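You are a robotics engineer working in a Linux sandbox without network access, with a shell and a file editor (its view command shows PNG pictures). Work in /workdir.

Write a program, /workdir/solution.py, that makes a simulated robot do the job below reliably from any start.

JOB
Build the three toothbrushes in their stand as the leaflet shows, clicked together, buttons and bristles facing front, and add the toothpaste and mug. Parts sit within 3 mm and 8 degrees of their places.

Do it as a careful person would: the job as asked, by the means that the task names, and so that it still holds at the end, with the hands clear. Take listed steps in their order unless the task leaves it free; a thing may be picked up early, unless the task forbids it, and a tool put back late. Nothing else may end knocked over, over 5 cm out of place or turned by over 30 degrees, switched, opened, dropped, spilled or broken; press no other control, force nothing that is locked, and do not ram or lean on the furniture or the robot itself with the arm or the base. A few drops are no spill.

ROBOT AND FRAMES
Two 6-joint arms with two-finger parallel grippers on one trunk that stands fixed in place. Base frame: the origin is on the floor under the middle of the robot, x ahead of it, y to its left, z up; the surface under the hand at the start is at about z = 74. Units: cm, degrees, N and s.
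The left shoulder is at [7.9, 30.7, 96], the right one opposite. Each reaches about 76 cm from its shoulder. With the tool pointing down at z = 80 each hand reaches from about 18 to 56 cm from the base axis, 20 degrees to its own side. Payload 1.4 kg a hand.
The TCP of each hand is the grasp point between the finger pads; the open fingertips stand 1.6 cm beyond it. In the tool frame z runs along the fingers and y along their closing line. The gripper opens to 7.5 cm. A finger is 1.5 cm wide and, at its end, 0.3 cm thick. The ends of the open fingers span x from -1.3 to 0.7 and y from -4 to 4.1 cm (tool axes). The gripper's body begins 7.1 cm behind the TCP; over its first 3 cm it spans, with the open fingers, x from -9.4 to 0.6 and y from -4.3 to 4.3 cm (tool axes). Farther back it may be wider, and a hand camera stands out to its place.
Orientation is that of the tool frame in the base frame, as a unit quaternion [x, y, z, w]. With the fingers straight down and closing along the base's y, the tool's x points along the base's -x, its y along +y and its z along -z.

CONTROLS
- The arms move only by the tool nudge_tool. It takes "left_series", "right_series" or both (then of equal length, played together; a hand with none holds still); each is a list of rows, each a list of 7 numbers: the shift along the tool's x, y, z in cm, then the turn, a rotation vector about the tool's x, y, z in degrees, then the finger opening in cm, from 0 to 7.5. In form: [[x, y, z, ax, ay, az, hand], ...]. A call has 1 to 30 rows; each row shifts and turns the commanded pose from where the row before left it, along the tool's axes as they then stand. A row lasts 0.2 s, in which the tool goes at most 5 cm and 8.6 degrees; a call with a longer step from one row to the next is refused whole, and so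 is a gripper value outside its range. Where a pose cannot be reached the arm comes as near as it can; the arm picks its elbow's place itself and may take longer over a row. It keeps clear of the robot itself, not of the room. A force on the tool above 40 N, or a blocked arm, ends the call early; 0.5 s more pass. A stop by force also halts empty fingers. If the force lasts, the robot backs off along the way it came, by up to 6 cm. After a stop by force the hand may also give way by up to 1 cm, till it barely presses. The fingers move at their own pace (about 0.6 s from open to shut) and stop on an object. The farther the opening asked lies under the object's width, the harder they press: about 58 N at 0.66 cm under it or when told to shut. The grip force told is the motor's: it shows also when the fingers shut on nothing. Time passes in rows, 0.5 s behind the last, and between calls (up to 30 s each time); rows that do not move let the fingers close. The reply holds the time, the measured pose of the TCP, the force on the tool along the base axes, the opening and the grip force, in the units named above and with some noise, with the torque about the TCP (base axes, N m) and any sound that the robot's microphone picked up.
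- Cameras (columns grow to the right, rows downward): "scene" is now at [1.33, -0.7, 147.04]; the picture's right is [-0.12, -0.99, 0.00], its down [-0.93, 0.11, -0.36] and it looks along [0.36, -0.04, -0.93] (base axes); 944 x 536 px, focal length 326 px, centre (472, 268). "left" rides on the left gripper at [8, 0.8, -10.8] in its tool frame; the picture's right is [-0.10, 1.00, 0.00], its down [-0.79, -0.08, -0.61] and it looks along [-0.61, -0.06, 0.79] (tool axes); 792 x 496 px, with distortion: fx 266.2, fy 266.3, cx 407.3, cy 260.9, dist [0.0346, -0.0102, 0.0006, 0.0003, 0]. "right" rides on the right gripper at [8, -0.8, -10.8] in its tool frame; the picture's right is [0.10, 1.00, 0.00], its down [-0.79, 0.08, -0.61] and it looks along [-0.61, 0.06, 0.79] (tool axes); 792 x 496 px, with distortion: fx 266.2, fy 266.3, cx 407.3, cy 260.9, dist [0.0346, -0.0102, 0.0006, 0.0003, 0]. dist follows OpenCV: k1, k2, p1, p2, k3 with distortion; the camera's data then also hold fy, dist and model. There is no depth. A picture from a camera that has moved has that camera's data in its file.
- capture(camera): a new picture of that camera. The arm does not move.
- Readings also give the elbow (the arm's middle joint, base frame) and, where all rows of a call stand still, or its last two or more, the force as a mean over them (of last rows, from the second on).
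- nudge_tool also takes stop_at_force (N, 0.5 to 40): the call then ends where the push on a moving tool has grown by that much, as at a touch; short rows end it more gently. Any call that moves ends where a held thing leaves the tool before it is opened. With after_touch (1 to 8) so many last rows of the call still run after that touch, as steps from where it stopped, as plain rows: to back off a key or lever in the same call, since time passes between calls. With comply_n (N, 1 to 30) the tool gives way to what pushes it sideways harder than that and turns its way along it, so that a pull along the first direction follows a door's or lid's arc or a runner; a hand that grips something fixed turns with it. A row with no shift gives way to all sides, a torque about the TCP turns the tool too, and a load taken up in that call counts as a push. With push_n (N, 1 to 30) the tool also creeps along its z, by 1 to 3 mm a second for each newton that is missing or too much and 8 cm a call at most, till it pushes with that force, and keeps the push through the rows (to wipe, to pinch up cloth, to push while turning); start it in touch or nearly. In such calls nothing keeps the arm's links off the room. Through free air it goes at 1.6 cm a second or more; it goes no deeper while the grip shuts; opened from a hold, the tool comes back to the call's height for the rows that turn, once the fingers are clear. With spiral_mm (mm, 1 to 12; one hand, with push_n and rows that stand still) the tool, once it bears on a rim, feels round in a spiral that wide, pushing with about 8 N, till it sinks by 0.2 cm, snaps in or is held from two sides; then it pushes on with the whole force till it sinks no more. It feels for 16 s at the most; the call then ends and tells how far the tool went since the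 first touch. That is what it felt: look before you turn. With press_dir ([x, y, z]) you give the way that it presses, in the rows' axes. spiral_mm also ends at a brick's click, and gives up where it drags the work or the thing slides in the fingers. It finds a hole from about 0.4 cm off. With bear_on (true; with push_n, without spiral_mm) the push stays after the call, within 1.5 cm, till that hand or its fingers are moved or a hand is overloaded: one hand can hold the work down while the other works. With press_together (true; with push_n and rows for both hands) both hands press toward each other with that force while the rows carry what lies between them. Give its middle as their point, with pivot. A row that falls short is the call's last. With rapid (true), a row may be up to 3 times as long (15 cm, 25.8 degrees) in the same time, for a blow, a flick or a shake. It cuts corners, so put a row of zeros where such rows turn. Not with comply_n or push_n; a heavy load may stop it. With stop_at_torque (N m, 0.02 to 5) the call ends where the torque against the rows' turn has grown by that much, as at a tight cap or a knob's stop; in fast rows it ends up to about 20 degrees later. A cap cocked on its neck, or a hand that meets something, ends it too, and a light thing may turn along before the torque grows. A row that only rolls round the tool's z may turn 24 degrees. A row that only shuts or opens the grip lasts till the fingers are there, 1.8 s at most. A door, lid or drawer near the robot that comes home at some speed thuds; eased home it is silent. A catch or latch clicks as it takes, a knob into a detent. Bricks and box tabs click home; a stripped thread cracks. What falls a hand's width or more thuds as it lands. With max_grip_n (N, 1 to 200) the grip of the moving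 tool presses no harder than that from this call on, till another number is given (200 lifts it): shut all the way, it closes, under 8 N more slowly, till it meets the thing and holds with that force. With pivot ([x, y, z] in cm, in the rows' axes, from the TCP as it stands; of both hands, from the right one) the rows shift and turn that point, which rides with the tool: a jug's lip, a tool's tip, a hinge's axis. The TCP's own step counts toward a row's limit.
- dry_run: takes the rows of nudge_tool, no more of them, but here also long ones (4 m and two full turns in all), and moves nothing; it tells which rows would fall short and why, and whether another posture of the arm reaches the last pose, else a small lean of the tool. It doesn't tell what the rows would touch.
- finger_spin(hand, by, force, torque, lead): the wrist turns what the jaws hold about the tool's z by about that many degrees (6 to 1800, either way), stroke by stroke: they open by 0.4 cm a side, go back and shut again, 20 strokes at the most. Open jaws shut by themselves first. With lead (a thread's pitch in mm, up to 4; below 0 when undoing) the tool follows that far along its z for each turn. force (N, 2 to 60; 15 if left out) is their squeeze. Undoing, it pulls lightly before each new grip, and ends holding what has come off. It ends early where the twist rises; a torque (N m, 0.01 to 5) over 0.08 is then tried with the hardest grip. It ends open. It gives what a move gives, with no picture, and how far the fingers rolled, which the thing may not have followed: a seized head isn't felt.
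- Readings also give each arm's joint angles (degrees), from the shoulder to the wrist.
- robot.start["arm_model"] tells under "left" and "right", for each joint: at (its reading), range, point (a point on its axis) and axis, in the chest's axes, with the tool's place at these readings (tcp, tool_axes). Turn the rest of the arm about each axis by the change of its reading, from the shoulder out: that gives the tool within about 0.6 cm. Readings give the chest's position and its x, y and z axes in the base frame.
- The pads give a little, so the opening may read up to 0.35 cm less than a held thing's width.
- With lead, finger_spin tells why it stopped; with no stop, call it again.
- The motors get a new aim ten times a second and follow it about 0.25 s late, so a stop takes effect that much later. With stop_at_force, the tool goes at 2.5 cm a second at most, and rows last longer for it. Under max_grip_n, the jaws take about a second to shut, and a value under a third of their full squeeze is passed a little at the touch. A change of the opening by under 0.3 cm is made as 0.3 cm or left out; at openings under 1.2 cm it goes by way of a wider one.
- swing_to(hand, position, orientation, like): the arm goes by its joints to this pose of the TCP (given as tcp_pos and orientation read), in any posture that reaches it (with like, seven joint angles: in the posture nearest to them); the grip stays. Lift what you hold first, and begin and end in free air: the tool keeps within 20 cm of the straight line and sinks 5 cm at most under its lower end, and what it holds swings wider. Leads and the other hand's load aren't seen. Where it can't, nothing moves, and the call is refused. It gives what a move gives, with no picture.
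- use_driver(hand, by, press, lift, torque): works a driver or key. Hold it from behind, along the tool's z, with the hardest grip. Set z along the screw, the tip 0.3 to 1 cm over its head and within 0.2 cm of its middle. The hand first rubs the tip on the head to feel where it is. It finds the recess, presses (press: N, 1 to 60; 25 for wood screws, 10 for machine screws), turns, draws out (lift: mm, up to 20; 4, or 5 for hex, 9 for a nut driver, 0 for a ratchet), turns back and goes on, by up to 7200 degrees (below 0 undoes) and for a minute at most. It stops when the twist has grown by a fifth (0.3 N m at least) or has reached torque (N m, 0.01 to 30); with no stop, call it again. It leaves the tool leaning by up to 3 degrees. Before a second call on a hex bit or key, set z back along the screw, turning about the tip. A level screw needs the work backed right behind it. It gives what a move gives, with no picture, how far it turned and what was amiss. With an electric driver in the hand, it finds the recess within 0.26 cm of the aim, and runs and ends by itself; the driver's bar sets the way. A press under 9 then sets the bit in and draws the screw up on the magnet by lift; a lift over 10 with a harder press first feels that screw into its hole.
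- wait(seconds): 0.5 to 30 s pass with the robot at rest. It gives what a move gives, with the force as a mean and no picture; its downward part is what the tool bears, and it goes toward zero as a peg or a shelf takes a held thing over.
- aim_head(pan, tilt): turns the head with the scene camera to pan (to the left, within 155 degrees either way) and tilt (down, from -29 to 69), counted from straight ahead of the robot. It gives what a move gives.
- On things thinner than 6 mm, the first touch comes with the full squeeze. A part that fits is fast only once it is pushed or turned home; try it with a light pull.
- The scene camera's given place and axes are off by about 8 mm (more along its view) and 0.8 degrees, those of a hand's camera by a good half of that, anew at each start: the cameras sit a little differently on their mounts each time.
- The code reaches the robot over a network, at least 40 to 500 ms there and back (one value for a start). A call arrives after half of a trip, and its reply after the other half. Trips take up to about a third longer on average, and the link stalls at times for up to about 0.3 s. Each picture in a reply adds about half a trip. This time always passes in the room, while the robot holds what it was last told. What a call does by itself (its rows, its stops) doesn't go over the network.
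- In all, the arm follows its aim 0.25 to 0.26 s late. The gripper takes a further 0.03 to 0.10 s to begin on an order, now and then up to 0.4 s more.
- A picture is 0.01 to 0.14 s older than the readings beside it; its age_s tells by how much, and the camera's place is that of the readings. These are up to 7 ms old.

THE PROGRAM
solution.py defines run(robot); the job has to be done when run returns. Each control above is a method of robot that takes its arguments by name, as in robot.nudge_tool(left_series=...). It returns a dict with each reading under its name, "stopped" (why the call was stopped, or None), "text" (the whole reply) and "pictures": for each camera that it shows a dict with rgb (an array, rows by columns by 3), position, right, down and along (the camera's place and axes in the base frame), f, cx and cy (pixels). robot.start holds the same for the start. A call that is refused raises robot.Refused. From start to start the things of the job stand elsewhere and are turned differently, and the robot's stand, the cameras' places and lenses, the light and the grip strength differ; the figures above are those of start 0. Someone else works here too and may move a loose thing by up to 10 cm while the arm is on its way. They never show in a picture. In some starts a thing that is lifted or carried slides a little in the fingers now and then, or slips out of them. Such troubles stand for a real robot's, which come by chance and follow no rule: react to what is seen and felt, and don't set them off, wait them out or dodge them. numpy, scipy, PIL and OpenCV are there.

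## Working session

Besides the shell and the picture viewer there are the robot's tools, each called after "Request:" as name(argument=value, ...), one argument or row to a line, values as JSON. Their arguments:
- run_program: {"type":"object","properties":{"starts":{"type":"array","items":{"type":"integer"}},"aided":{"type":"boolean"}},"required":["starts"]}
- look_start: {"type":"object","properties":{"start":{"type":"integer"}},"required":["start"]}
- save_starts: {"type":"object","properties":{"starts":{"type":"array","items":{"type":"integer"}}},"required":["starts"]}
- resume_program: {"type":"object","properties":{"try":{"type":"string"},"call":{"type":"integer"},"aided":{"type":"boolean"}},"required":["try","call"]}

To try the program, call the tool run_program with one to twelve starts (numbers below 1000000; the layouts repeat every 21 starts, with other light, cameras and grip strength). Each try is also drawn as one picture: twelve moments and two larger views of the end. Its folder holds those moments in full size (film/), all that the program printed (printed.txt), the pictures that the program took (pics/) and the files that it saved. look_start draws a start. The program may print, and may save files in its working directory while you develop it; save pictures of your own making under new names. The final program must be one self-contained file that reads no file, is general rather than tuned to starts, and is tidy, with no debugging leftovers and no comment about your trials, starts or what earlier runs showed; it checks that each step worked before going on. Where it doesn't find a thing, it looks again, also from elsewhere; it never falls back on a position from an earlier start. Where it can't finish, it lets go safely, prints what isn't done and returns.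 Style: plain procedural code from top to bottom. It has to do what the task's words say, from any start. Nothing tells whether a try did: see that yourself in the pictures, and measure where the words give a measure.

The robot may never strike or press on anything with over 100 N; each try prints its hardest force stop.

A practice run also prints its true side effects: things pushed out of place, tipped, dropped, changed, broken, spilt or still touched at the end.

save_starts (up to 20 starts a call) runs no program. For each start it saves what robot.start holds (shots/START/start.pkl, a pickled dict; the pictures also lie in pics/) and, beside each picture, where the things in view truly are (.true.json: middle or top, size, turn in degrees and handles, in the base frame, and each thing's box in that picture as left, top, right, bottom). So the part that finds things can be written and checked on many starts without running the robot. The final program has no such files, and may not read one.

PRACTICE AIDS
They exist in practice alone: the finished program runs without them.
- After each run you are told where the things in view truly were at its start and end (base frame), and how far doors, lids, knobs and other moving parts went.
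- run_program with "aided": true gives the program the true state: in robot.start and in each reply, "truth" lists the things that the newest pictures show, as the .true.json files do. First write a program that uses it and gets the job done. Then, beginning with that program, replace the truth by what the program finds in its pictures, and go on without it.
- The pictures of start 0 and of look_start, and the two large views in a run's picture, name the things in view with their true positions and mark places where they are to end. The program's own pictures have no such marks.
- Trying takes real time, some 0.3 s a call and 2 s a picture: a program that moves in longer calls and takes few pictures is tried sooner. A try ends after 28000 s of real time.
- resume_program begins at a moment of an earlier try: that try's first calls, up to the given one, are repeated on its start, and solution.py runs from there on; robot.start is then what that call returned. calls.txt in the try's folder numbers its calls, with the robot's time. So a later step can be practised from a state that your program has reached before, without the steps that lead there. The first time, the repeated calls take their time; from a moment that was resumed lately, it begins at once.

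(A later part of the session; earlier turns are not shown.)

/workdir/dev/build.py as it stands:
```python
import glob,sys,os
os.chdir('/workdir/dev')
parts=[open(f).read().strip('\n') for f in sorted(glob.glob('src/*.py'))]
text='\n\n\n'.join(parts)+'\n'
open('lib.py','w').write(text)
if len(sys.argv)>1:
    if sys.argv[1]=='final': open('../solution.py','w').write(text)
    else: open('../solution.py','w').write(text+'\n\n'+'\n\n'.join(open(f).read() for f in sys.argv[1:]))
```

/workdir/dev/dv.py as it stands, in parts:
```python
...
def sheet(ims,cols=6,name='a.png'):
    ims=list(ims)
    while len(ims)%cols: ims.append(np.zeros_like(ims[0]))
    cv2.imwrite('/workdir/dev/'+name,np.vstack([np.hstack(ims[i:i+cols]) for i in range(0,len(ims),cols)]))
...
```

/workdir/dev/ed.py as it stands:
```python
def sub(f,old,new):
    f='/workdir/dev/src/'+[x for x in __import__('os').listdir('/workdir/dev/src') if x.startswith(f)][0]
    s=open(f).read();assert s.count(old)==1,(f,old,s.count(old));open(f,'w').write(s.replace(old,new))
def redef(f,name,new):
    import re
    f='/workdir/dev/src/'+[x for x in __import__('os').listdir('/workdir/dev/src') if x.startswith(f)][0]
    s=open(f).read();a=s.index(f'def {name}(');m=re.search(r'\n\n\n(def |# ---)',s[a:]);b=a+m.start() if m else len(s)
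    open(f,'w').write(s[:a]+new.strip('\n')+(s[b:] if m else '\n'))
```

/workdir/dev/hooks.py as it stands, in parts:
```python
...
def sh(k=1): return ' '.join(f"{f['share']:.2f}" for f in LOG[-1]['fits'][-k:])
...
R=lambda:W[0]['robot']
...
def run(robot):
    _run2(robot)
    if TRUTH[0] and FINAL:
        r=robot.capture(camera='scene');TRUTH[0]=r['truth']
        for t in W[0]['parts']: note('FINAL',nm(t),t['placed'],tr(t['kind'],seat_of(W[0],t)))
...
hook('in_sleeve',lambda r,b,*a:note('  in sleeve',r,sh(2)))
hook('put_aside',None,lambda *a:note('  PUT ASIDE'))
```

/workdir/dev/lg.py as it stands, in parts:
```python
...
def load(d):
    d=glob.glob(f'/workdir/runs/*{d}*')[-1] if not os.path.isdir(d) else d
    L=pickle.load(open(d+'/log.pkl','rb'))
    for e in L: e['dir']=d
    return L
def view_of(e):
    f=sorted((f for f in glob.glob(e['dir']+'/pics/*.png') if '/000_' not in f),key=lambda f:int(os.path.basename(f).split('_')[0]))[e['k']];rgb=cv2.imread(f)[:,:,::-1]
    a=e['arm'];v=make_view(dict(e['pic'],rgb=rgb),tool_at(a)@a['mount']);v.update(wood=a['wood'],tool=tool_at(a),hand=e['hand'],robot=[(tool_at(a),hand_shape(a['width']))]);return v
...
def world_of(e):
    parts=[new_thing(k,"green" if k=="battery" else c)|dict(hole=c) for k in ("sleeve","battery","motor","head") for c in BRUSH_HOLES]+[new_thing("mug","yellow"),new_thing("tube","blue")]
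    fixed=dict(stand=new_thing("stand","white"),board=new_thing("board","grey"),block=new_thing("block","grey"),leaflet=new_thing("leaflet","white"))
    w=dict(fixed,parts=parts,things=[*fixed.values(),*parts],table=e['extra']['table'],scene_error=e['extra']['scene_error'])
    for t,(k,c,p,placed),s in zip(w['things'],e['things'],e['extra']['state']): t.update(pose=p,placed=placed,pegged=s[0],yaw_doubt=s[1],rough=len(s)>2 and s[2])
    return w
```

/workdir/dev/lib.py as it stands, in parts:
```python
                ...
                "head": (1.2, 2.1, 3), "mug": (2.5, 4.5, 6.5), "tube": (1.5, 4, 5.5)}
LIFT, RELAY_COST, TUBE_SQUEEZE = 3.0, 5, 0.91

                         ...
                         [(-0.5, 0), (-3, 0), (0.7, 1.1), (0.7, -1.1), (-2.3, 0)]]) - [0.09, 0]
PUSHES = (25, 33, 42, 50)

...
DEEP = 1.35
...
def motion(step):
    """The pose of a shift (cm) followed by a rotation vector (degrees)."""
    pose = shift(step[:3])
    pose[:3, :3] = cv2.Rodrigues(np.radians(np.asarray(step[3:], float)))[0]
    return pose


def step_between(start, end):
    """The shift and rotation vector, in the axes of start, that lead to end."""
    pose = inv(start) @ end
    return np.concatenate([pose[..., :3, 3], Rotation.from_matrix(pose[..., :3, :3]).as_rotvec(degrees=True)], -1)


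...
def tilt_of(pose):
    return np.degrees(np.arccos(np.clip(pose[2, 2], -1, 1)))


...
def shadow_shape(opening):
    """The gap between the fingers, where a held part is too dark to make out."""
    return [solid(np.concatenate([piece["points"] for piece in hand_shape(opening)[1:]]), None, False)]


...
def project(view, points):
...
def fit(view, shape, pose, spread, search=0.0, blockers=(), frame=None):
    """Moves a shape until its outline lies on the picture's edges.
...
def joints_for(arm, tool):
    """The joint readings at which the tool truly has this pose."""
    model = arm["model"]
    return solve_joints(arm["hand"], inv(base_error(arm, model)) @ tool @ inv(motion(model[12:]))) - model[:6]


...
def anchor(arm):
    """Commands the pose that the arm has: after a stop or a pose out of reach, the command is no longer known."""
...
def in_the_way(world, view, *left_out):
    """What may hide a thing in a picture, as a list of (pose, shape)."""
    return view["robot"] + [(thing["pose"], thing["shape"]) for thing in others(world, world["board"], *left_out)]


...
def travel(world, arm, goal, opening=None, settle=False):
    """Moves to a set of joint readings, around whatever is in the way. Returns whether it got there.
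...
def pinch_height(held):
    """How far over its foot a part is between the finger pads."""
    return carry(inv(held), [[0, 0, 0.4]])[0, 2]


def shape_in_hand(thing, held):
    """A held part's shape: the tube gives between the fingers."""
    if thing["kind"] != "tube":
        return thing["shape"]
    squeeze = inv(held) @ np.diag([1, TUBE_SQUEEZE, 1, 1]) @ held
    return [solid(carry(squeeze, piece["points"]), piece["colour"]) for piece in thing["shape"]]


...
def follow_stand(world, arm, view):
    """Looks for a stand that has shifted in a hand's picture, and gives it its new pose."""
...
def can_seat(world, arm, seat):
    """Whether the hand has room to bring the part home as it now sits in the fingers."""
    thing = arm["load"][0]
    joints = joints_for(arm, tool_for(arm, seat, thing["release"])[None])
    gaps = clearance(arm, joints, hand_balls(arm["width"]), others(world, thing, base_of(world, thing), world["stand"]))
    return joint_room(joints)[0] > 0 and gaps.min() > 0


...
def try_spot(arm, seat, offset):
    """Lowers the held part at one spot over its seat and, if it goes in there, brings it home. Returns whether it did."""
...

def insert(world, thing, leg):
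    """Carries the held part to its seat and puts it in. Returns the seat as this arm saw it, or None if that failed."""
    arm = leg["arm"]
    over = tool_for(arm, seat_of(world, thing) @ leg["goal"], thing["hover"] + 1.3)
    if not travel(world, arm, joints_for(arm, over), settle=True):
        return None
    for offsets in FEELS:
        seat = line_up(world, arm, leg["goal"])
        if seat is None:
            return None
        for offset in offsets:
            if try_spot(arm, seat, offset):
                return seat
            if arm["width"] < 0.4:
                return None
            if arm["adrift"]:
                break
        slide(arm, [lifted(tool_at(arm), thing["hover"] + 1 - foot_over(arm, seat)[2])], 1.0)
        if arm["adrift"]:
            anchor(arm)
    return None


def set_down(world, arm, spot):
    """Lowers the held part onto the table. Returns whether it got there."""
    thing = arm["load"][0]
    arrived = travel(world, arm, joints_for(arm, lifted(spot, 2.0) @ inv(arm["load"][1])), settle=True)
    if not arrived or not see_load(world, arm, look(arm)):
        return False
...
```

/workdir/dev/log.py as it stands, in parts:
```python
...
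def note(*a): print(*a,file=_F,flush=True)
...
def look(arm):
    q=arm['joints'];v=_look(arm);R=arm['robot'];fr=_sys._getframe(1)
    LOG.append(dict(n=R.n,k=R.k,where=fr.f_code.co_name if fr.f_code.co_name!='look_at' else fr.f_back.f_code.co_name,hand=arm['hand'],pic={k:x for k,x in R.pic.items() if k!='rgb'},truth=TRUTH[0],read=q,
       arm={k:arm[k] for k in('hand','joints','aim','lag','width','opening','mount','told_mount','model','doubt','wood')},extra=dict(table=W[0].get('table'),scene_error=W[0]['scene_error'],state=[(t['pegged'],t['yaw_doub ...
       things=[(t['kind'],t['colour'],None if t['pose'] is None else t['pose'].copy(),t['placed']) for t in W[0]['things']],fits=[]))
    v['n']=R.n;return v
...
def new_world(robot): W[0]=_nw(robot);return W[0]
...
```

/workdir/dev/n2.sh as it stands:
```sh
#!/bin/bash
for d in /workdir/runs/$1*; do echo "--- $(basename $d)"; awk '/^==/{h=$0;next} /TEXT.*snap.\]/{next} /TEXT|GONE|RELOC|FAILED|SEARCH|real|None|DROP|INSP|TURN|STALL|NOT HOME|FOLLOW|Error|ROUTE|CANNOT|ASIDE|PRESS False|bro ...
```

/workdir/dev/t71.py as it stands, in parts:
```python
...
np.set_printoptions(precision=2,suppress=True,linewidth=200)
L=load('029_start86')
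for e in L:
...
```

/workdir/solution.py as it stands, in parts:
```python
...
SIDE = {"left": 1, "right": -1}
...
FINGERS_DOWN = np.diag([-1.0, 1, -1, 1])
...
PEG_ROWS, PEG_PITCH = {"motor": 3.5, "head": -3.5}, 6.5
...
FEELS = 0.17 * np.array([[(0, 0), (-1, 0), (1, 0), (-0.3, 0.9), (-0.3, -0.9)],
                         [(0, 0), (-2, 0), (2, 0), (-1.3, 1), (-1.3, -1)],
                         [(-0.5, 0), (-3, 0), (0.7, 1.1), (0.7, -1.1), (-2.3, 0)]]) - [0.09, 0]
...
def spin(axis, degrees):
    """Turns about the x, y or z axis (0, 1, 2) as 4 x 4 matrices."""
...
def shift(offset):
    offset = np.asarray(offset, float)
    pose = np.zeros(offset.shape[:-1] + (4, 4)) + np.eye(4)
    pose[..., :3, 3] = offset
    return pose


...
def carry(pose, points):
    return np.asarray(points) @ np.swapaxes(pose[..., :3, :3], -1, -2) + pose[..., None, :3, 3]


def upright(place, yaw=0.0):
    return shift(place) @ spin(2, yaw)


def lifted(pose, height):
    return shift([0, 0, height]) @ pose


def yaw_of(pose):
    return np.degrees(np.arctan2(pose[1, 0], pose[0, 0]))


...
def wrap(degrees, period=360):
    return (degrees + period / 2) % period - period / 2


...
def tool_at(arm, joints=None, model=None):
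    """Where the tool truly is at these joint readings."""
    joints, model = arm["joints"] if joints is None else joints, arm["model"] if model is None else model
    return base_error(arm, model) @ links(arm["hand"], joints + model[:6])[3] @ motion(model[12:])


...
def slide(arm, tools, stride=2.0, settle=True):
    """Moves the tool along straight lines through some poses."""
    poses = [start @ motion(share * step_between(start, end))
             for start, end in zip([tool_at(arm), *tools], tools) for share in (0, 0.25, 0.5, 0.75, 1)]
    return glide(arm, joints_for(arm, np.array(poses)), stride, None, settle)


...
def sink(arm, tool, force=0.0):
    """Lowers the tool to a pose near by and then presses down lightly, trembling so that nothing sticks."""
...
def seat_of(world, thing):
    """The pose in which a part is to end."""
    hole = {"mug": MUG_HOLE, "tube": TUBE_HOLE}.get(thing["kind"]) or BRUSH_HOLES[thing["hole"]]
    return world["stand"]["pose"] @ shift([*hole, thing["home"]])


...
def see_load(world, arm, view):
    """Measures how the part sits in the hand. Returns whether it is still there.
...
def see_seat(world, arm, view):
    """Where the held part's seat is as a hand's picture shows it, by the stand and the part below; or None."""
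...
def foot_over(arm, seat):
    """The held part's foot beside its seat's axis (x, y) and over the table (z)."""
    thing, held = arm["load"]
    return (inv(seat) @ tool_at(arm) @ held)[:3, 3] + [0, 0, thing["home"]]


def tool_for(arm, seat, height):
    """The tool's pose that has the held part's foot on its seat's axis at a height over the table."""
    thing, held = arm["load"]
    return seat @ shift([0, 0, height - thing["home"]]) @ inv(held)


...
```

```bash
cd /workdir/dev; cat > mkres.py <<'E'
# mkres.py RUN CALL script.py : solution.py = lib + log + hooks + state of that look + script (defines test(world, arm))
import sys,pickle,base64,subprocess
from lg import *
L=load(sys.argv[1]);n=int(sys.argv[2]);e=[e for e in L if e['n']==n][0]
arms={h:[x for x in L if x['hand']==h and x['n']<=n][-1]['arm'] for h in SIDE}
blob=base64.b64encode(pickle.dumps(dict(e={k:e[k] for k in('hand','load','things','extra')},arms=arms))).decode()
open('_st.py','w').write(f'''
import base64 as _b
ST=_pk.loads(_b.b64decode("{blob}"))
def _go(robot):
    e=ST['e'];robot.start=dict(robot.start,pictures={{h:dict(position=[0,0,0],right=[1,0,0],down=[0,1,0],along=[0,0,1]) for h in SIDE}}) if 'left_joint angles' in robot.start else None
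    if robot.start is None: robot.start=dict(robot.r.wait(seconds=0.5),pictures={{h:dict(position=[0,0,0],right=[1,0,0],down=[0,1,0],along=[0,0,1]) for h in SIDE}})
    w=new_world(robot);w.update(table=e['extra']['table'],scene_error=e['extra']['scene_error'])
    for t,(k,c,p,placed),s in zip(w['things'],e['things'],e['extra']['state']): t.update(pose=p,placed=placed,pegged=s[0],yaw_doubt=s[1],rough=s[2],clicked=placed and k in PEG_ROWS,reachable=True)
    for a in w['arms']:
        q=a['joints'];a.update(ST['arms'][a['hand']],ready=True,joints=q)
        if a['hand']!=e['hand']: a.update(aim=q,adrift=True)
    a=[a for a in w['arms'] if a['hand']==e['hand']][0];CUR[0]=e['extra']['cur']
    if e['load']: a['load']=(w['things'][CUR[0]],e['load'][2])
    test(w,a)
_run=_go;FINAL=False
''')
subprocess.run(['python3','build.py','log.py','hooks.py','_st.py',sys.argv[3]])
E
cat > y1.py <<'E'
def peek(a,tag=''):
    q=a['joints'];look(a);a['joints']=q
    print(tag,'foot',foot_over(a,SEAT[0])-[0,0,2.8],[(k['centre'],k['foot_top_z'][0],k['tilt'],k['yaw']) for k in TRUTH[0] or [] if k['name']=='toothpaste tube'],'F',R().last[a['hand']+'_wrist_force'])
SEAT=[None]
def test(w,a):
    t=a['load'][0];turn=min(spin(2,[0,180]),key=lambda T:abs(wrap(yaw_of(seat_of(w,t)@T)-yaw_of(tool_at(a)@a['load'][1]))))
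    v=look(a);see_load(w,a,v);seat=see_seat(w,a,v)@turn;SEAT[0]=seat
    print([ (k['centre'],k['yaw'],carry(upright([*k['centre'][:2],74],k['yaw']),[[5.4,.4,0]])) for k in TRUTH[0] if 'stand' in k['name']])
    for off in FEELS[0][:3]:
        guess = shift(spin(2, yaw_of(tool_at(a) @ FINGERS_DOWN))[:3, :2] @ off) @ seat
        slide(a,[lifted(tool_at(a), t["hover"] - foot_over(a, seat)[2]), tool_for(a, guess, t["hover"])]);peek(a,'hover')
        sink(a,tool_for(a,guess,2.5),1.5);peek(a,'sink1')
        sink(a,tool_for(a,guess,foot_over(a,seat)[2]-.3),1.5);peek(a,'sink2')
E
python3 mkres.py 029_start85 378 y1.py
```

```text
(no output)
```

Request:
resume_program(
  try="029_start85",
  call=378,
  aided=true,
)

```text
start 85: the program ran to its end; ended at 1048 s after 19 calls; force stops 0; side effects: tooth paste is still touched; picture: runs/031_start85/film.png
truly, at the start (base frame, cm): toothbrush stand middle [47.0, 0.7, 75.4], turned -103.0 degrees; battery sleeve middle [36.1, 22.1, 76.4], turned -6.0 degrees; toothbrush battery middle [34.2, 1.4, 76.5], turned -105.0 degrees; battery sleeve middle [33.5, 38.8, 76.4], turned 37.0 degrees; toothbrush battery middle [51.6, 26.9, 76.5], turned -78.0 degrees; battery sleeve middle [49.7, 52.5, 76.4], turned -126.0 degrees; toothbrush battery middle [54.0, 21.3, 76.5], turned 13.0 degrees; toothpaste tube middle [57.8, 28.4, 80.3], turned -147.0 degrees; tooth mug middle [56.6, 36.2, 78.2], turned 174.0 degrees; motor unit middle [44.5, -30.3, 80.0], turned -87.0 degrees; brush head middle [37.7, -37.2, 78.5], turned -87.0 degrees; motor unit middle [44.9, -36.8, 80.0], turned -87.0 degrees; brush head middle [37.0, -24.2, 78.5], turned -87.0 degrees; motor unit middle [44.2, -23.8, 80.0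], turned -87.0 degrees; brush head middle [37.4, -30.7, 78.5], turned -87.0 degrees; peg board middle [41.1, -30.5, 75.3], turned -87.0 degrees
truly, at the end (base frame, cm): toothbrush stand middle [47.0, 0.7, 75.4], turned -103.0 degrees; battery sleeve middle [50.5, 13.8, 77.2], turned 2.0 degrees; battery sleeve middle [49.0, 7.7, 77.2], turned -11.0 degrees; battery sleeve middle [47.5, 1.5, 77.2], turned -176.0 degrees; toothpaste tube middle [45.6, -4.7, 83.0], turned -104.0 degrees; tooth mug middle [44.0, -11.4, 79.0], turned 176.0 degrees; motor unit middle [50.5, 13.8, 84.0], turned -105.0 degrees; brush head middle [50.3, 13.8, 91.1], turned -103.0 degrees; motor unit middle [49.0, 7.7, 84.0], turned -104.0 degrees; brush head middle [48.8, 7.7, 91.1], turned -105.0 degrees; motor unit middle [47.5, 1.5, 84.0], turned -105.0 degrees; brush head middle [47.4, 1.6, 91.1], turned -104.0 degrees; peg board middle [40.7, -30.5, 75.3], turned -87.0 degrees; cell block middle [31.0, 17.0, 74.9], turned -90.0 degrees; leaflet middle [78.0, 5.9, 87.3], turned -89.0 degrees
[([47.0, 0.7, 75.4], -103.0, array([[46.18, -4.65, 74.  ]]))]
hover foot [-0.12  0.05  0.78] [([46.0, -4.7, 84.1], 77.8, 1, -104.0)] F [0.7, 0.3, -1.6]
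sink1 foot [ 0.05  0.15 -0.34] [([45.7, -4.6, 83.0], 76.6, 3, -104.0)] F [1.0, -2.5, 0.1]
sink2 foot [-0.15 -0.13 -0.38] [([45.8, -4.7, 83.0], 76.6, 4, -104.0)] F [0.7, -0.7, 1.2]
hover foot [0.03 0.4  0.88] [([45.4, -4.4, 84.3], 77.8, 5, -104.0)] F [-0.3, -0.7, -1.6]
sink1 foot [-0.03  0.4  -0.38] [([45.3, -4.4, 83.0], 76.6, 6, -104.0)] F [0.7, -0.7, 1.8]
sink2 foot [-0.22  0.03 -0.44] [([45.5, -4.7, 83.0], 76.6, 6, -104.0)] F [-0.4, -0.3, 0.6]
hover foot [-0.07 -0.08  0.83] [([45.6, -4.7, 84.3], 77.8, 6, -104.0)] F [-0.8, 0.9, -1.5]
sink1 foot [ 0.03 -0.06 -0.41] [([45.5, -4.6, 83.0], 76.5, 8, -104.0)] F [1.8, -2.5, 0.4]
sink2 foot [-0.12 -0.42 -0.53] [([45.6, -4.7, 83.0], 76.5, 9, -104.0)] F [-1.0, 0.2, 0.2]
```

```bash
cd /workdir/dev; python3 build.py; cat > t74.py <<'E'
from lg import *
import lib,re
for d in sorted(glob.glob('/workdir/runs/02[69]*')):
    try: L=load(d)
    except Exception: continue
    N=open(d+'/notes.txt').read()
    for e in L:
        if e['where']=='take' and e['load'][0]=='tube':
            w=world_of(e);v=view_of(e);t=w['parts'][-1];held=e['load'][2];out=[];sh=[]
            if tilt_of(v['tool']@held)>10: continue
            F=upright([0,0,0],yaw_of(v['tool']@FINGERS_DOWN))[:3,:3].T
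            S=np.arange(.84,.981,.02)
            for s in S:
                lib.TUBE_SQUEEZE=s
                blockers=[*in_the_way(w,v,t),(v['tool'],shadow_shape(e['arm']['width']))]
                pose=v['tool']@held;frame=pose@shift([0,0,pinch_height(held)])@spin(2,yaw_of(inv(held)@spin(2,90))-90)
                r=fit(v,shape_in_hand(t,held),pose,[0.05,0.15,0.06,2,0.4,1],0.6,blockers,frame);out.append((F@(r['pose']-pose)[:3,3])[0]);sh.append(r['share'])
            g=re.findall(r'grip %d (\S+) (\S+)'%(e['n']-2),N)
            print(d[-11:],e['n'],g,f"p{tilt_of(v['tool']@FINGERS_DOWN):.0f}",'w',e['arm']['width'],'dx',np.array(out),'best share at %.2f %.2f'%(S[np.argmax(sh)],max(sh)),'zero %.3f'%np.interp(0,out,S))
E
python3 t74.py | sed 's/_start/_/'
```

```text
026_72 299 [('4.08', '17.7')] p19 w 4.05 dx [-0.04 -0.05 -0.08 -0.12 -0.14 -0.17 -0.2  -0.22] best share at 0.86 0.98 zero 0.980
026_73 366 [('1.12', '14.9')] p36 w 1.09 dx [-0.07 -0.06 -0.07 -0.05 -0.07 -0.05 -0.05 -0.04] best share at 0.88 0.93 zero 0.980
026_73 383 [('1.12', '17.9')] p29 w 1.12 dx [0.02 0.03 0.03 0.03 0.02 0.04 0.03 0.04] best share at 0.86 0.91 zero 0.840
026_74 392 [('1.09', '20.3')] p29 w 1.09 dx [0.   0.01 0.01 0.   0.   0.01 0.01 0.02] best share at 0.90 0.96 zero 0.840
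026_75 374 [('4.22', '16.5')] p50 w 4.19 dx [0.04 0.04 0.04 0.06 0.02 0.01 0.04 0.12] best share at 0.86 0.96 zero 0.840
026_76 360 [('1.15', '14.6')] p29 w 1.15 dx [0.03 0.04 0.03 0.04 0.02 0.05 0.05 0.06] best share at 0.92 0.97 zero 0.840
026_77 328 [('4.3', '15.0')] p49 w 4.26 dx [ 0.12  0.11  0.16  0.08  0.05  0.02 -0.04  0.  ] best share at 0.86 0.95 zero 0.840
026_77 431 [('4.3', '13.3')] p49 w 4.26 dx [0.01 0.03 0.03 0.04 0.03 0.02 0.04 0.15] best share at 0.88 0.95 zero 0.840
026_78 499 [('1.28', '12.5')] p9 w 1.28 dx [ 0.07  0.05  0.04  0.02  0.01  0.   -0.   -0.01] best share at 0.88 0.93 zero 0.980
026_79 355 [('1.16', '16.9')] p20 w 1.16 dx [-0.18 -0.19 -0.2  -0.2  -0.21 -0.21 -0.22 -0.22] best share at 0.94 0.95 zero 0.980
026_79 373 [('1.16', '17.5')] p29 w 1.16 dx [0.15 0.17 0.17 0.16 0.16 0.17 0.17 0.17] best share at 0.84 0.90 zero 0.840
026_79 442 [('1.08', '18.6')] p29 w 1.08 dx [-0.07 -0.07 -0.06 -0.07 -0.08 -0.08 -0.09 -0.08] best share at 0.84 0.96 zero 0.980
026_80 453 [('4.32', '14.8')] p52 w 4.28 dx [0.06 0.08 0.1  0.11 0.07 0.07 0.08 0.12] best share at 0.88 0.97 zero 0.840
026_80 477 [('4.28', '15.1')] p53 w 4.28 dx [0.18 0.23 0.23 0.21 0.17 0.05 0.12 0.06] best share at 0.94 0.80 zero 0.840
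026_81 304 [('1.13', '18.2')] p37 w 1.13 dx [0.28 0.34 0.32 0.32 0.36 0.38 0.4  0.41] best share at 0.84 0.90 zero 0.840
029_75 412 [('4.2', '14.7')] p50 w 4.2 dx [0.02 0.03 0.04 0.04 0.02 0.02 0.1  0.08] best share at 0.86 0.97 zero 0.840
029_77 344 [('4.26', '15.5')] p50 w 4.24 dx [ 0.09  0.12  0.13  0.12  0.06  0.02 -0.01 -0.01] best share at 0.86 0.96 zero 0.980
029_77 400 [('4.28', '14.1')] p50 w 4.24 dx [-0.04 -0.02 -0.02 -0.01 -0.01 -0.04  0.    0.14] best share at 0.90 0.91 zero 0.958
029_78 366 [('1.16', '17.9')] p19 w 1.16 dx [ 0.01  0.   -0.01 -0.01 -0.02 -0.02 -0.01 -0.02] best share at 0.90 0.94 zero 0.980
029_78 386 [('1.16', '16.4')] p29 w 1.16 dx [0.02 0.01 0.05 0.03 0.04 0.04 0.04 0.04] best share at 0.90 0.86 zero 0.840
029_81 330 [('1.14', '18.4')] p37 w 1.14 dx [-0.16 -0.15 -0.14 -0.13 -0.12 -0.1  -0.09 -0.08] best share at 0.86 0.96 zero 0.980
029_82 316 [('1.07', '18.9')] p43 w 1.07 dx [0.05 0.06 0.06 0.08 0.1  0.11 0.15 0.17] best share at 0.86 0.92 zero 0.840
029_84 438 [('4.2', '14.9')] p51 w 4.2 dx [ 0.04  0.04  0.06  0.02 -0.02 -0.03  0.08  0.08] best share at 0.88 0.95 zero 0.840
029_85 371 [('4.22', '13.5')] p50 w 4.18 dx [0.08 0.08 0.08 0.09 0.07 0.06 0.18 0.08] best share at 0.86 0.94 zero 0.840
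029_85 432 [('1.12', '15.5')] p29 w 1.12 dx [0.04 0.04 0.05 0.05 0.05 0.05 0.05 0.05] best share at 0.88 0.95 zero 0.840
029_86 401 [('1.2', '15.6')] p19 w 1.2 dx [ 0.01  0.01  0.   -0.   -0.01 -0.01 -0.02 -0.01] best share at 0.86 0.94 zero 0.980
029_86 422 [('4.28', '14.4')] p49 w 4.26 dx [-0.24 -0.21 -0.2  -0.2  -0.22 -0.15  0.02 -0.17] best share at 0.86 0.95 zero 0.980
029_87 346 [('4.18', '14.6')] p44 w 4.18 dx [ 0.01  0.01  0.01  0.01 -0.01 -0.04 -0.04 -0.04] best share at 0.90 0.95 zero 0.980
029_87 410 [('1.14', '15.9')] p29 w 1.14 dx [0.02 0.04 0.06 0.06 0.05 0.05 0.04 0.06] best share at 0.92 0.92 zero 0.840
```

```bash
cd /workdir/dev; cat > t75.py <<'E'
from lg import *
ims=[]
for run,n in (('029_start85',378),('029_start77',350),('029_start86',429),('026_start79',None),('026_start81',None),('029_start82',None)):
    L=load(run);e=[e for e in L if e['n']==n or (n is None and e['where']=='line_up' and e['load'][0]=='tube')][0 if n else 1]
    fs=[e['fits'][0]]+[f for f in e['fits'] if f['by']=='see_seat'];v=view_of(e)
    c=project(v,(v['tool']@e['load'][2])[None,:3,3])[0];half=95;size=520;k=size/2/half;c[1]=max(c[1]+20,half)
    g=(np.stack(np.meshgrid(np.arange(size),np.arange(size)),-1)-size/2)/k+c
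    im=np.ascontiguousarray(cv2.remap(v['rgb'],g.astype(np.float32),None,cv2.INTER_CUBIC).clip(0,255).astype(np.uint8)[:,:,::-1])
    for r in fs:
        for u,f in zip(r['line']['pixels'],r['found']): cv2.circle(im,tuple((((u-c)*k+size/2)*16).astype(int)),16,(0,255,0) if f else (0,0,255),-1,cv2.LINE_AA,4)
    cv2.putText(im,f"{run} {e['n']} {[r['count'] for r in fs]}",(3,size-8),0,.45,(255,255,0),1);ims.append(im[:330])
    print(run,e['n'],[int(r['count']) for r in fs])
sheet(ims,3)
E
python3 t75.py
```

```text
029_start85 378 [160, 35]
029_start77 350 [151, 54]
029_start86 429 [155, 56]
026_start79 378 [126, 123]
026_start81 309 [129, 120]
029_start82 323 [165, 112]
```

View /workdir/dev/a.png

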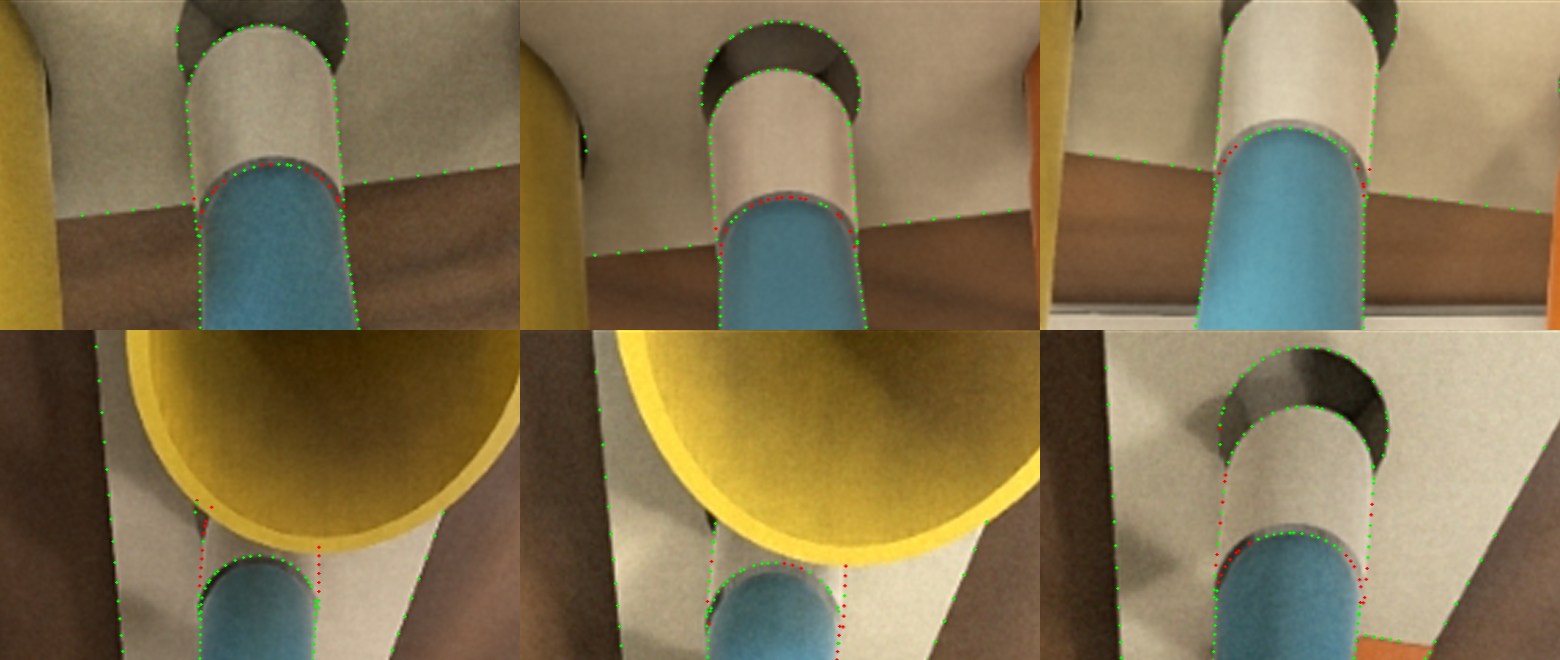

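```bash
cd /workdir/dev; cat > t76.py <<'E'
import glob,re,numpy as np,collections
np.set_printoptions(precision=2,suppress=True,linewidth=200)
V=lambda s:np.array(s.split(),float)
rows=collections.defaultdict(list);first=collections.Counter()
for d in sorted(glob.glob('/workdir/runs/029*')):
    for blk in open(d+'/notes.txt').read().split('\n== ')[1:]:
        if 'relay' in blk.split('\n')[0] or 'END True' not in blk: continue
        kind=blk.split('.')[0];feels=[]
        for m in re.finditer(r'SINK (\d+) 1.5 aim \[(.*?)\] from \[(.*?)\] end \[(.*?)\]',blk):
            n,a,f,e=int(m[1]),V(m[2]),V(m[3]),V(m[4])
            if feels and feels[-1]['n']==n-1: feels[-1].update(n=n,e=e)
            else: feels.append(dict(n=n,a=a,f=f,e=e,e1=e))
        if not feels: continue
        first[kind,min(len(feels),6)]+=1
        if len(feels)>1:
            z0=feels[0]['a'][2]+0.3
            rows[kind].append((d[-2:],len(feels),np.array([f['e1'][2]-(f['a'][2]+.3) for f in feels[:-1]][:5]),(feels[-1]['a']-feels[0]['a'])[:2]))
print(sorted(first.items()))
for k,r in rows.items():
    for x in r: print(k,*x)
E
python3 t76.py
```

```text
[(('battery', 1), 27), (('battery', 2), 2), (('battery', 3), 1), (('head', 1), 27), (('head', 2), 1), (('head', 6), 2), (('motor', 1), 28), (('motor', 2), 1), (('motor', 4), 1), (('mug', 1), 10), (('sleeve', 1), 30), (('tube', 1), 8), (('tube', 6), 1)]
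battery 75 2 [0.07] [-0.17  0.  ]
battery 84 3 [-0.03 -0.08] [0.17 0.  ]
battery 86 2 [-0.01] [-0.17  0.  ]
motor 75 4 [0.51 0.1  0.08] [-0.06  0.15]
motor 78 2 [0.03] [-0.17  0.  ]
tube 75 6 [-0.29 -0.3  -0.38 -0.3  -0.27] [0.  0.1]
head 84 12 [ 0.04  0.04 -1.5   0.02  0.03] [-0.49  0.02]
head 86 2 [-0.14] [-0.17  0.  ]
head 86 7 [ 0.03 -0.12 -0.1  -0.02 -0.04] [-0.42  0.16]
```

```bash
cd /workdir/dev; cat > e2.py <<'E'
from ed import *
sub('00','TUBE_SQUEEZE = 3.0, 5, 0.91','TUBE_SQUEEZE = 3.0, 5, 0.89')
sub('00','''PUSHES = (25, 33, 42, 50)''','''TUBE_FEELS = 0.15 * np.array([(0.3, 0), (0, 0), (0.7, 0), (-0.7, 0), (0, 1), (0, -1), (1.7, 0), (-1.7, 0)])[:, None]
PUSHES = (25, 33, 42, 50)''')
redef('80','line_up','''
def line_up(world, arm, turn, known):
    """Brings the held part close over its seat. Returns the seat's pose, or None if that failed.

    A seat that is out of view is taken to be where it is known to be, if it is.
    """
    thing, seats = arm["load"][0], []
    for number in range(2):
        view = look(arm)
        if not see_load(world, arm, view):
            return None
        seat = see_seat(world, arm, view)
        if seat is None or norm((seat - seat_of(world, thing))[:2, 3]) > 1.5:
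            follow_stand(world, arm, view)
            seat = see_seat(world, arm, view)
        known = known if seat is None else seat @ turn
        if known is None or not can_seat(world, arm, seat_of(world, thing) @ turn):
            return None
        seats.append(known)
        if number == 0 and not slide(arm, [tool_for(arm, known, thing["hover"])]):
            return None
    return seats[1] @ motion(0.4 * step_between(seats[1], seats[0]))
''')
redef('80','insert','''
def insert(world, thing, leg):
    """Carries the held part to its seat and puts it in. Returns the seat as this arm saw it, or None if that failed.

    The tube swings in the fingers when it meets the rim, so it is lined up anew each time. If it
    meets the rim lower than expected, it is nearer to the camera than it seemed, and is led ahead.
    """
    arm, is_tube, seat, lead = leg["arm"], thing["kind"] == "tube", None, 0
    over = tool_for(arm, seat_of(world, thing) @ leg["goal"], thing["hover"] + 1.3)
    if not travel(world, arm, joints_for(arm, over), settle=True):
        return None
    for offsets in TUBE_FEELS if is_tube else FEELS:
        seat = line_up(world, arm, leg["goal"], seat)
        if seat is None:
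            return None
        for offset in offsets:
            if try_spot(arm, seat, offset + [lead, 0]):
                return seat
            if arm["width"] < 0.4:
                return None
            if arm["adrift"]:
                break
        lead = is_tube * np.clip(thing["rim"] - 0.08 - foot_over(arm, seat)[2], -0.3, 0.3)
        slide(arm, [lifted(tool_at(arm), thing["hover"] + 1 - foot_over(arm, seat)[2])], 1.0)
        if arm["adrift"]:
            anchor(arm)
    return None
''')
E
python3 e2.py; python3 build.py; cat > y2.py <<'E'
def test(w,a):
    t=a['load'][0];turn=min(spin(2,[0,180]),key=lambda T:abs(wrap(yaw_of(seat_of(w,t)@T)-yaw_of(tool_at(a)@a['load'][1]))))
    r=insert(w,t,dict(arm=a,goal=turn));print('inserted',r is not None)
E
python3 mkres.py 029_start85 378 y2.py
```

```text
(no output)
```

Request:
resume_program(
  try="029_start85",
  call=378,
  aided=true,
)

```text
start 85: the program ran to its end; ended at 1074 s after 22 calls; force stops 0; side effects: tooth paste is still touched; picture: runs/032_start85/film.png
truly, at the start (base frame, cm): toothbrush stand middle [47.0, 0.7, 75.4], turned -103.0 degrees; battery sleeve middle [36.1, 22.1, 76.4], turned -6.0 degrees; toothbrush battery middle [34.2, 1.4, 76.5], turned -105.0 degrees; battery sleeve middle [33.5, 38.8, 76.4], turned 37.0 degrees; toothbrush battery middle [51.6, 26.9, 76.5], turned -78.0 degrees; battery sleeve middle [49.7, 52.5, 76.4], turned -126.0 degrees; toothbrush battery middle [54.0, 21.3, 76.5], turned 13.0 degrees; toothpaste tube middle [57.8, 28.4, 80.3], turned -147.0 degrees; tooth mug middle [56.6, 36.2, 78.2], turned 174.0 degrees; motor unit middle [44.5, -30.3, 80.0], turned -87.0 degrees; brush head middle [37.7,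 -37.2, 78.5], turned -87.0 degrees; motor unit middle [44.9, -36.8, 80.0], turned -87.0 degrees; brush head middle [37.0, -24.2, 78.5], turned -87.0 degrees; motor unit middle [44.2, -23.8, 80.0], turned -87.0 degrees; brush head middle [37.4, -30.7, 78.5], turned -87.0 degrees; peg board middle [41.1, -30.5, 75.3], turned -87.0 degrees
truly, at the end (base frame, cm): toothbrush stand middle [47.0, 0.7, 75.4], turned -103.0 degrees; battery sleeve middle [47.5, 1.5, 77.2], turned -176.0 degrees; toothpaste tube middle [46.1, -4.5, 81.1], turned -105.0 degrees; tooth mug middle [44.0, -11.4, 79.0], turned 176.0 degrees; motor unit middle [50.5, 13.8, 84.0], turned -105.0 degrees; brush head middle [50.3, 13.8, 91.1], turned -103.0 degrees; motor unit middle [49.0, 7.7, 84.0], turned -104.0 degrees; brush head middle [48.8, 7.7, 91.1], turned -105.0 degrees; motor unit middle [47.5, 1.5, 84.0], turned -105.0 degrees; brush head middle [47.4, 1.6, 91.1], turned -104.0 degrees; cell block middle [31.0, 17.0, 74.9], turned -90.0 degrees; peg board middle [40.7, -30.5, 75.3], turned -87.0 degrees; leaflet middle [78.0, 5.9, 87.3], turned -89.0 degrees
inserted True
```

```bash
cd /workdir/runs; cat > ../dev/n3.sh <<'E'
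#!/bin/bash
grep -v "^  route\|grip\|^  see" | sed 's/\( [01]\.[0-9][0-9]\)\{10\} foot/ .. foot/' | cut -c1-150
E
chmod +x ../dev/n3.sh; cat 032_start85/notes.txt | ../dev/n3.sh | head -40
```

```text
  ROUTE 0 3.5 top 16.5 gaps [0.01 0.01 1.18]
  load 2 w 4.18 0.88 foot [0.03 0.   0.  ] rot [ 0.02 -0.08  0.1 ] |true [-0.27  0.04 -0.02] z78.9 t1 y-2
  seat 1.00 base [ 0.22 -0.03] foot [ 0.13 -0.21  2.01]
  load 4 w 4.18 0.89 foot [-0.01 -0.    0.01] rot [-0.    0.09  0.14] |true [-0.25  0.05 -0.03] z77.7 t1 y-2
  seat 1.00 base [ 0.14 -0.03] foot [0.07 0.12 0.83]
  SINK 6 1.5 aim [ 0.22  0.01 -0.19] from [ 0.28 -0.07  0.86] end [ 0.1  -0.19 -0.19] 
  SINK 7 1.5 aim [ 0.22  0.01 -0.49] from [ 0.1  -0.19 -0.19] end [ 0.34 -0.26 -0.23] 
  load 9 w 4.16 0.80 .. foot [-0.5   0.02 -0.14] rot [ 0.18  1.9  -0.  ] |true [-0.38  0.13  0.22] z78.7 t5 y-1
  seat 1.00 base [0.1 0. ] foot [ 0.36 -0.18  1.73]
  load 11 w 4.16 0.81 .. foot [-0.21  0.01  0.07] rot [0.05 1.06 0.21] |true [-0.24  0.11  0.07] z77.9 t3 y-2
  seat 1.00 base [ 0.15 -0.  ] foot [ 0.11 -0.27  0.97]
  SINK 13 1.5 aim [ 0.38  0.03 -0.14] from [ 0.4  -0.06  0.93] end [ 0.17 -0.03 -0.37] 
  SINK 14 1.5 aim [ 0.38  0.03 -0.67] from [ 0.17 -0.03 -0.37] end [ 0.79 -0.13 -0.39] 
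  load 16 w 4.16 0.70 .. foot [-1.13  0.01 -0.04] rot [0.08 6.78 0.01] |true [-0.38  0.1   0.15] z78.7 t6 y-2
  seat 1.00 base [0.21 0.13] foot [ 0.32 -0.51  1.73]
  load 18 w 4.16 0.90 foot [ 0.08 -0.    0.11] rot [-0.02 -0.23  0.05] |true [-0.36  0.05  0.03] z78.0 t0 y-2
  seat 1.00 base [0.05 0.08] foot [-0.06  0.34  0.96]
  SINK 20 1.5 aim [ 0.5   0.13 -0.11] from [0.5  0.07 1.04] end [-0.25  0.39 -0.97] 
  SINK 21 1.5 aim [ 0.5   0.13 -1.27] from [-0.25  0.39 -0.97] end [-0.22  0.31 -2.08] 
  SINK 22 0.5 aim [ 0.26  0.19 -1.91] from [-0.22  0.31 -2.08] end [ 0.18  0.31 -2.15] 
real 70 cpu 3
```

```bash
cd /workdir/dev; cat > e3.py <<'E'
from ed import *
redef('80','creep','''
def creep(arm, seat):
    """Lowers the held part under a light push for as long as it gives way. Returns where its foot ends.

    The tube would swing under a push, so it is only lowered.
    """
    thing = arm["load"][0]
    height = thing["rim"]
    if thing["kind"] == "tube":
        sink(arm, tool_for(arm, seat, height - 1))
        return foot_over(arm, seat)
    for _ in range(3):
        sink(arm, tool_for(arm, seat, height - 0.3), 1.5)
        before, height = height, foot_over(arm, seat)[2]
        if not thing["rim"] - DEEP < height < before - 0.2 or arm["clicked"] or arm["adrift"]:
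            break
    return foot_over(arm, seat)
''')
E
python3 e3.py; python3 build.py; cat > y2.py <<'E'
def test(w,a):
    t=a['load'][0];turn=min(spin(2,[0,180]),key=lambda T:abs(wrap(yaw_of(seat_of(w,t)@T)-yaw_of(tool_at(a)@a['load'][1]))))
    for k in range(5):
        r=insert(w,t,dict(arm=a,goal=turn));note('inserted',r is not None)
        slide(a,[lifted(tool_at(a),4)],1.0,False)
E
python3 mkres.py 029_start85 378 y2.py
```

```text
(no output)
```

Request:
resume_program(
  try="029_start85",
  call=378,
  aided=true,
)

```text
start 85: the program ran to its end; ended at 1144 s after 46 calls; force stops 0; side effects: tooth paste is still touched; picture: runs/033_start85/film.png
truly, at the start (base frame, cm): toothbrush stand middle [47.0, 0.7, 75.4], turned -103.0 degrees; battery sleeve middle [36.1, 22.1, 76.4], turned -6.0 degrees; toothbrush battery middle [34.2, 1.4, 76.5], turned -105.0 degrees; battery sleeve middle [33.5, 38.8, 76.4], turned 37.0 degrees; toothbrush battery middle [51.6, 26.9, 76.5], turned -78.0 degrees; battery sleeve middle [49.7, 52.5, 76.4], turned -126.0 degrees; toothbrush battery middle [54.0, 21.3, 76.5], turned 13.0 degrees; toothpaste tube middle [57.8, 28.4, 80.3], turned -147.0 degrees; tooth mug middle [56.6, 36.2, 78.2], turned 174.0 degrees; motor unit middle [44.5, -30.3, 80.0], turned -87.0 degrees; brush head middle [37.7, -37.2, 78.5], turned -87.0 degrees; motor unit middle [44.9, -36.8, 80.0], turned -87.0 degrees; brush head middle [37.0, -24.2, 78.5], turned -87.0 degrees; motor unit middle [44.2, -23.8, 80.0], turned -87.0 degrees; brush head middle [37.4, -30.7, 78.5], turned -87.0 degrees; peg board middle [41.1, -30.5, 75.3], turned -87.0 degrees
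truly, at the end (base frame, cm): toothbrush stand middle [47.0, 0.7, 75.4], turned -103.0 degrees; battery sleeve middle [50.5, 13.8, 77.2], turned 2.0 degrees; battery sleeve middle [49.0, 7.7, 77.2], turned -11.0 degrees; battery sleeve middle [47.5, 1.5, 77.2], turned -176.0 degrees; toothpaste tube middle [46.1, -4.6, 84.6], turned -104.0 degrees; tooth mug middle [44.0, -11.4, 79.0], turned 176.0 degrees; motor unit middle [50.5, 13.8, 84.0], turned -105.0 degrees; brush head middle [50.3, 13.8, 91.1], turned -103.0 degrees; motor unit middle [49.0, 7.7, 84.0], turned -104.0 degrees; brush head middle [48.8, 7.7, 91.1], turned -105.0 degrees; motor unit middle [47.5, 1.5, 84.0], turned -105.0 degrees; brush head middle [47.4, 1.6, 91.1], turned -104.0 degrees; cell block middle [31.0, 17.0, 74.9], turned -90.0 degrees; peg board middle [40.7, -30.5, 75.3], turned -87.0 degrees; leaflet middle [78.0, 5.9, 87.3], turned -89.0 degrees
```

```bash
cd /workdir/runs; cat 033_start85/notes.txt | ../dev/n3.sh | grep -v "seat\|ROUTE" | head -60
```

```text
  load 2 w 4.18 0.87 .. foot [ 0.03  0.   -0.  ] rot [ 0.03 -0.1   0.1 ] |true [-0.29  0.05  0.04] z78.8 t1 y-2
  load 4 w 4.18 0.89 foot [ 0.01  0.   -0.01] rot [ 0.03 -0.02  0.13] |true [-0.26  0.06 -0.01] z77.8 t1 y-1
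  SINK 6 aim [ 0.23  0.05 -0.9 ] from [0.33 0.09 0.98] end [ 0.18 -0.13 -0.94] 
  SINK 7 0.5 aim [ 0.21 -0.01 -2.  ] from [ 0.18 -0.13 -0.94] end [-0.   -0.07 -2.07] 
inserted True
  load 10 w 4.18 0.88 foot [ 0.14 -0.02  0.03] rot [-0.09 -0.5  -0.02] |true [-0.3   0.06 -0.02] z78.9 t0 y-2
  load 12 w 4.18 0.91 foot [ 0.05  0.   -0.04] rot [-0.   -0.2  -0.11] |true [-0.3   0.09  0.11] z77.7 t1 y-2
  SINK 14 aim [ 0.19  0.02 -0.89] from [0.26 0.04 1.01] end [ 0.2   0.11 -0.98] 
  SINK 15 0.5 aim [ 0.2   0.05 -1.99] from [ 0.2   0.11 -0.98] end [ 0.14 -0.12 -2.08] 
inserted True
  load 18 w 4.18 0.88 foot [0.01 0.01 0.01] rot [ 0.06 -0.03  0.04] |true [-0.39  0.01  0.08] z79.2 t1 y-2
  load 20 w 4.18 0.92 foot [-0.  0. -0.] rot [0.01 0.03 0.  ] |true [-0.33  0.06 -0.03] z77.6 t1 y-1
  SINK 22 aim [ 0.24  0.1  -0.89] from [0.24 0.08 0.97] end [ 0.32  0.15 -0.98] 
  SINK 23 0.5 aim [ 0.27  0.12 -1.99] from [ 0.32  0.15 -0.98] end [ 0.26  0.09 -2.05] 
inserted True
  load 26 w 4.18 0.91 foot [-0.02 -0.   -0.01] rot [-0.02  0.08  0.12] |true [-0.3   0.09  0.02] z78.9 t1 y-2
  load 28 w 4.18 0.90 foot [ 0.01  0.   -0.01] rot [ 0.01 -0.01  0.07] |true [-0.35 -0.02  0.11] z77.8 t1 y-2
  SINK 30 aim [ 0.21  0.08 -0.89] from [0.26 0.3  0.86] end [ 0.21 -0.02 -0.75] 
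  SINK 31 0.5 aim [ 0.21  0.05 -1.99] from [ 0.21 -0.02 -0.75] end [-0.01 -0.02 -2.15] 
inserted True
  load 34 w 4.18 0.89 foot [0.13 0.01 0.06] rot [ 0.05 -0.46 -0.15] |true [-0.33  0.1   0.07] z79.1 t0 y-2
  load 36 w 4.18 0.91 foot [ 0.03  0.   -0.03] rot [-0.01 -0.15 -0.15] |true [-0.37  0.06  0.07] z77.5 t1 y-1
  SINK 38 aim [ 0.22  0.04 -0.88] from [0.07 0.01 0.85] end [ 0.93 -0.4  -0.12] 
  load 40 w 4.18 0.91 foot [-0.03  0.01 -0.  ] rot [ 0.06  0.1  -0.04] |true [-0.28  0.06  0.02] z78.8 t1 y-1
  load 42 w 4.18 0.89 foot [ 0.01  0.   -0.02] rot [ 0.01 -0.05  0.03] |true [-0.32  0.16  0.05] z78.0 t1 y-1
  SINK 44 aim [ 0.28  0.   -0.85] from [ 0.34 -0.16  1.05] end [ 0.26  0.03 -0.97] 
  SINK 45 0.5 aim [ 0.27  0.01 -1.95] from [ 0.26  0.03 -0.97] end [ 0.29 -0.13 -2.05] 
inserted True
real 131 cpu 3
```

```bash
cd /workdir/dev; sed -i "s/^hook('put_aside',None/hook('plan_early_leg',lambda r,b,w,t:r and note('  EARLY',nm(t)))\nhook('put_aside',None/" hooks.py; sed -i 's/PRESS False/PRESS False|EARLY/' n2.sh; python3 build.py log.py hooks.py
```

```text
(no output)
```

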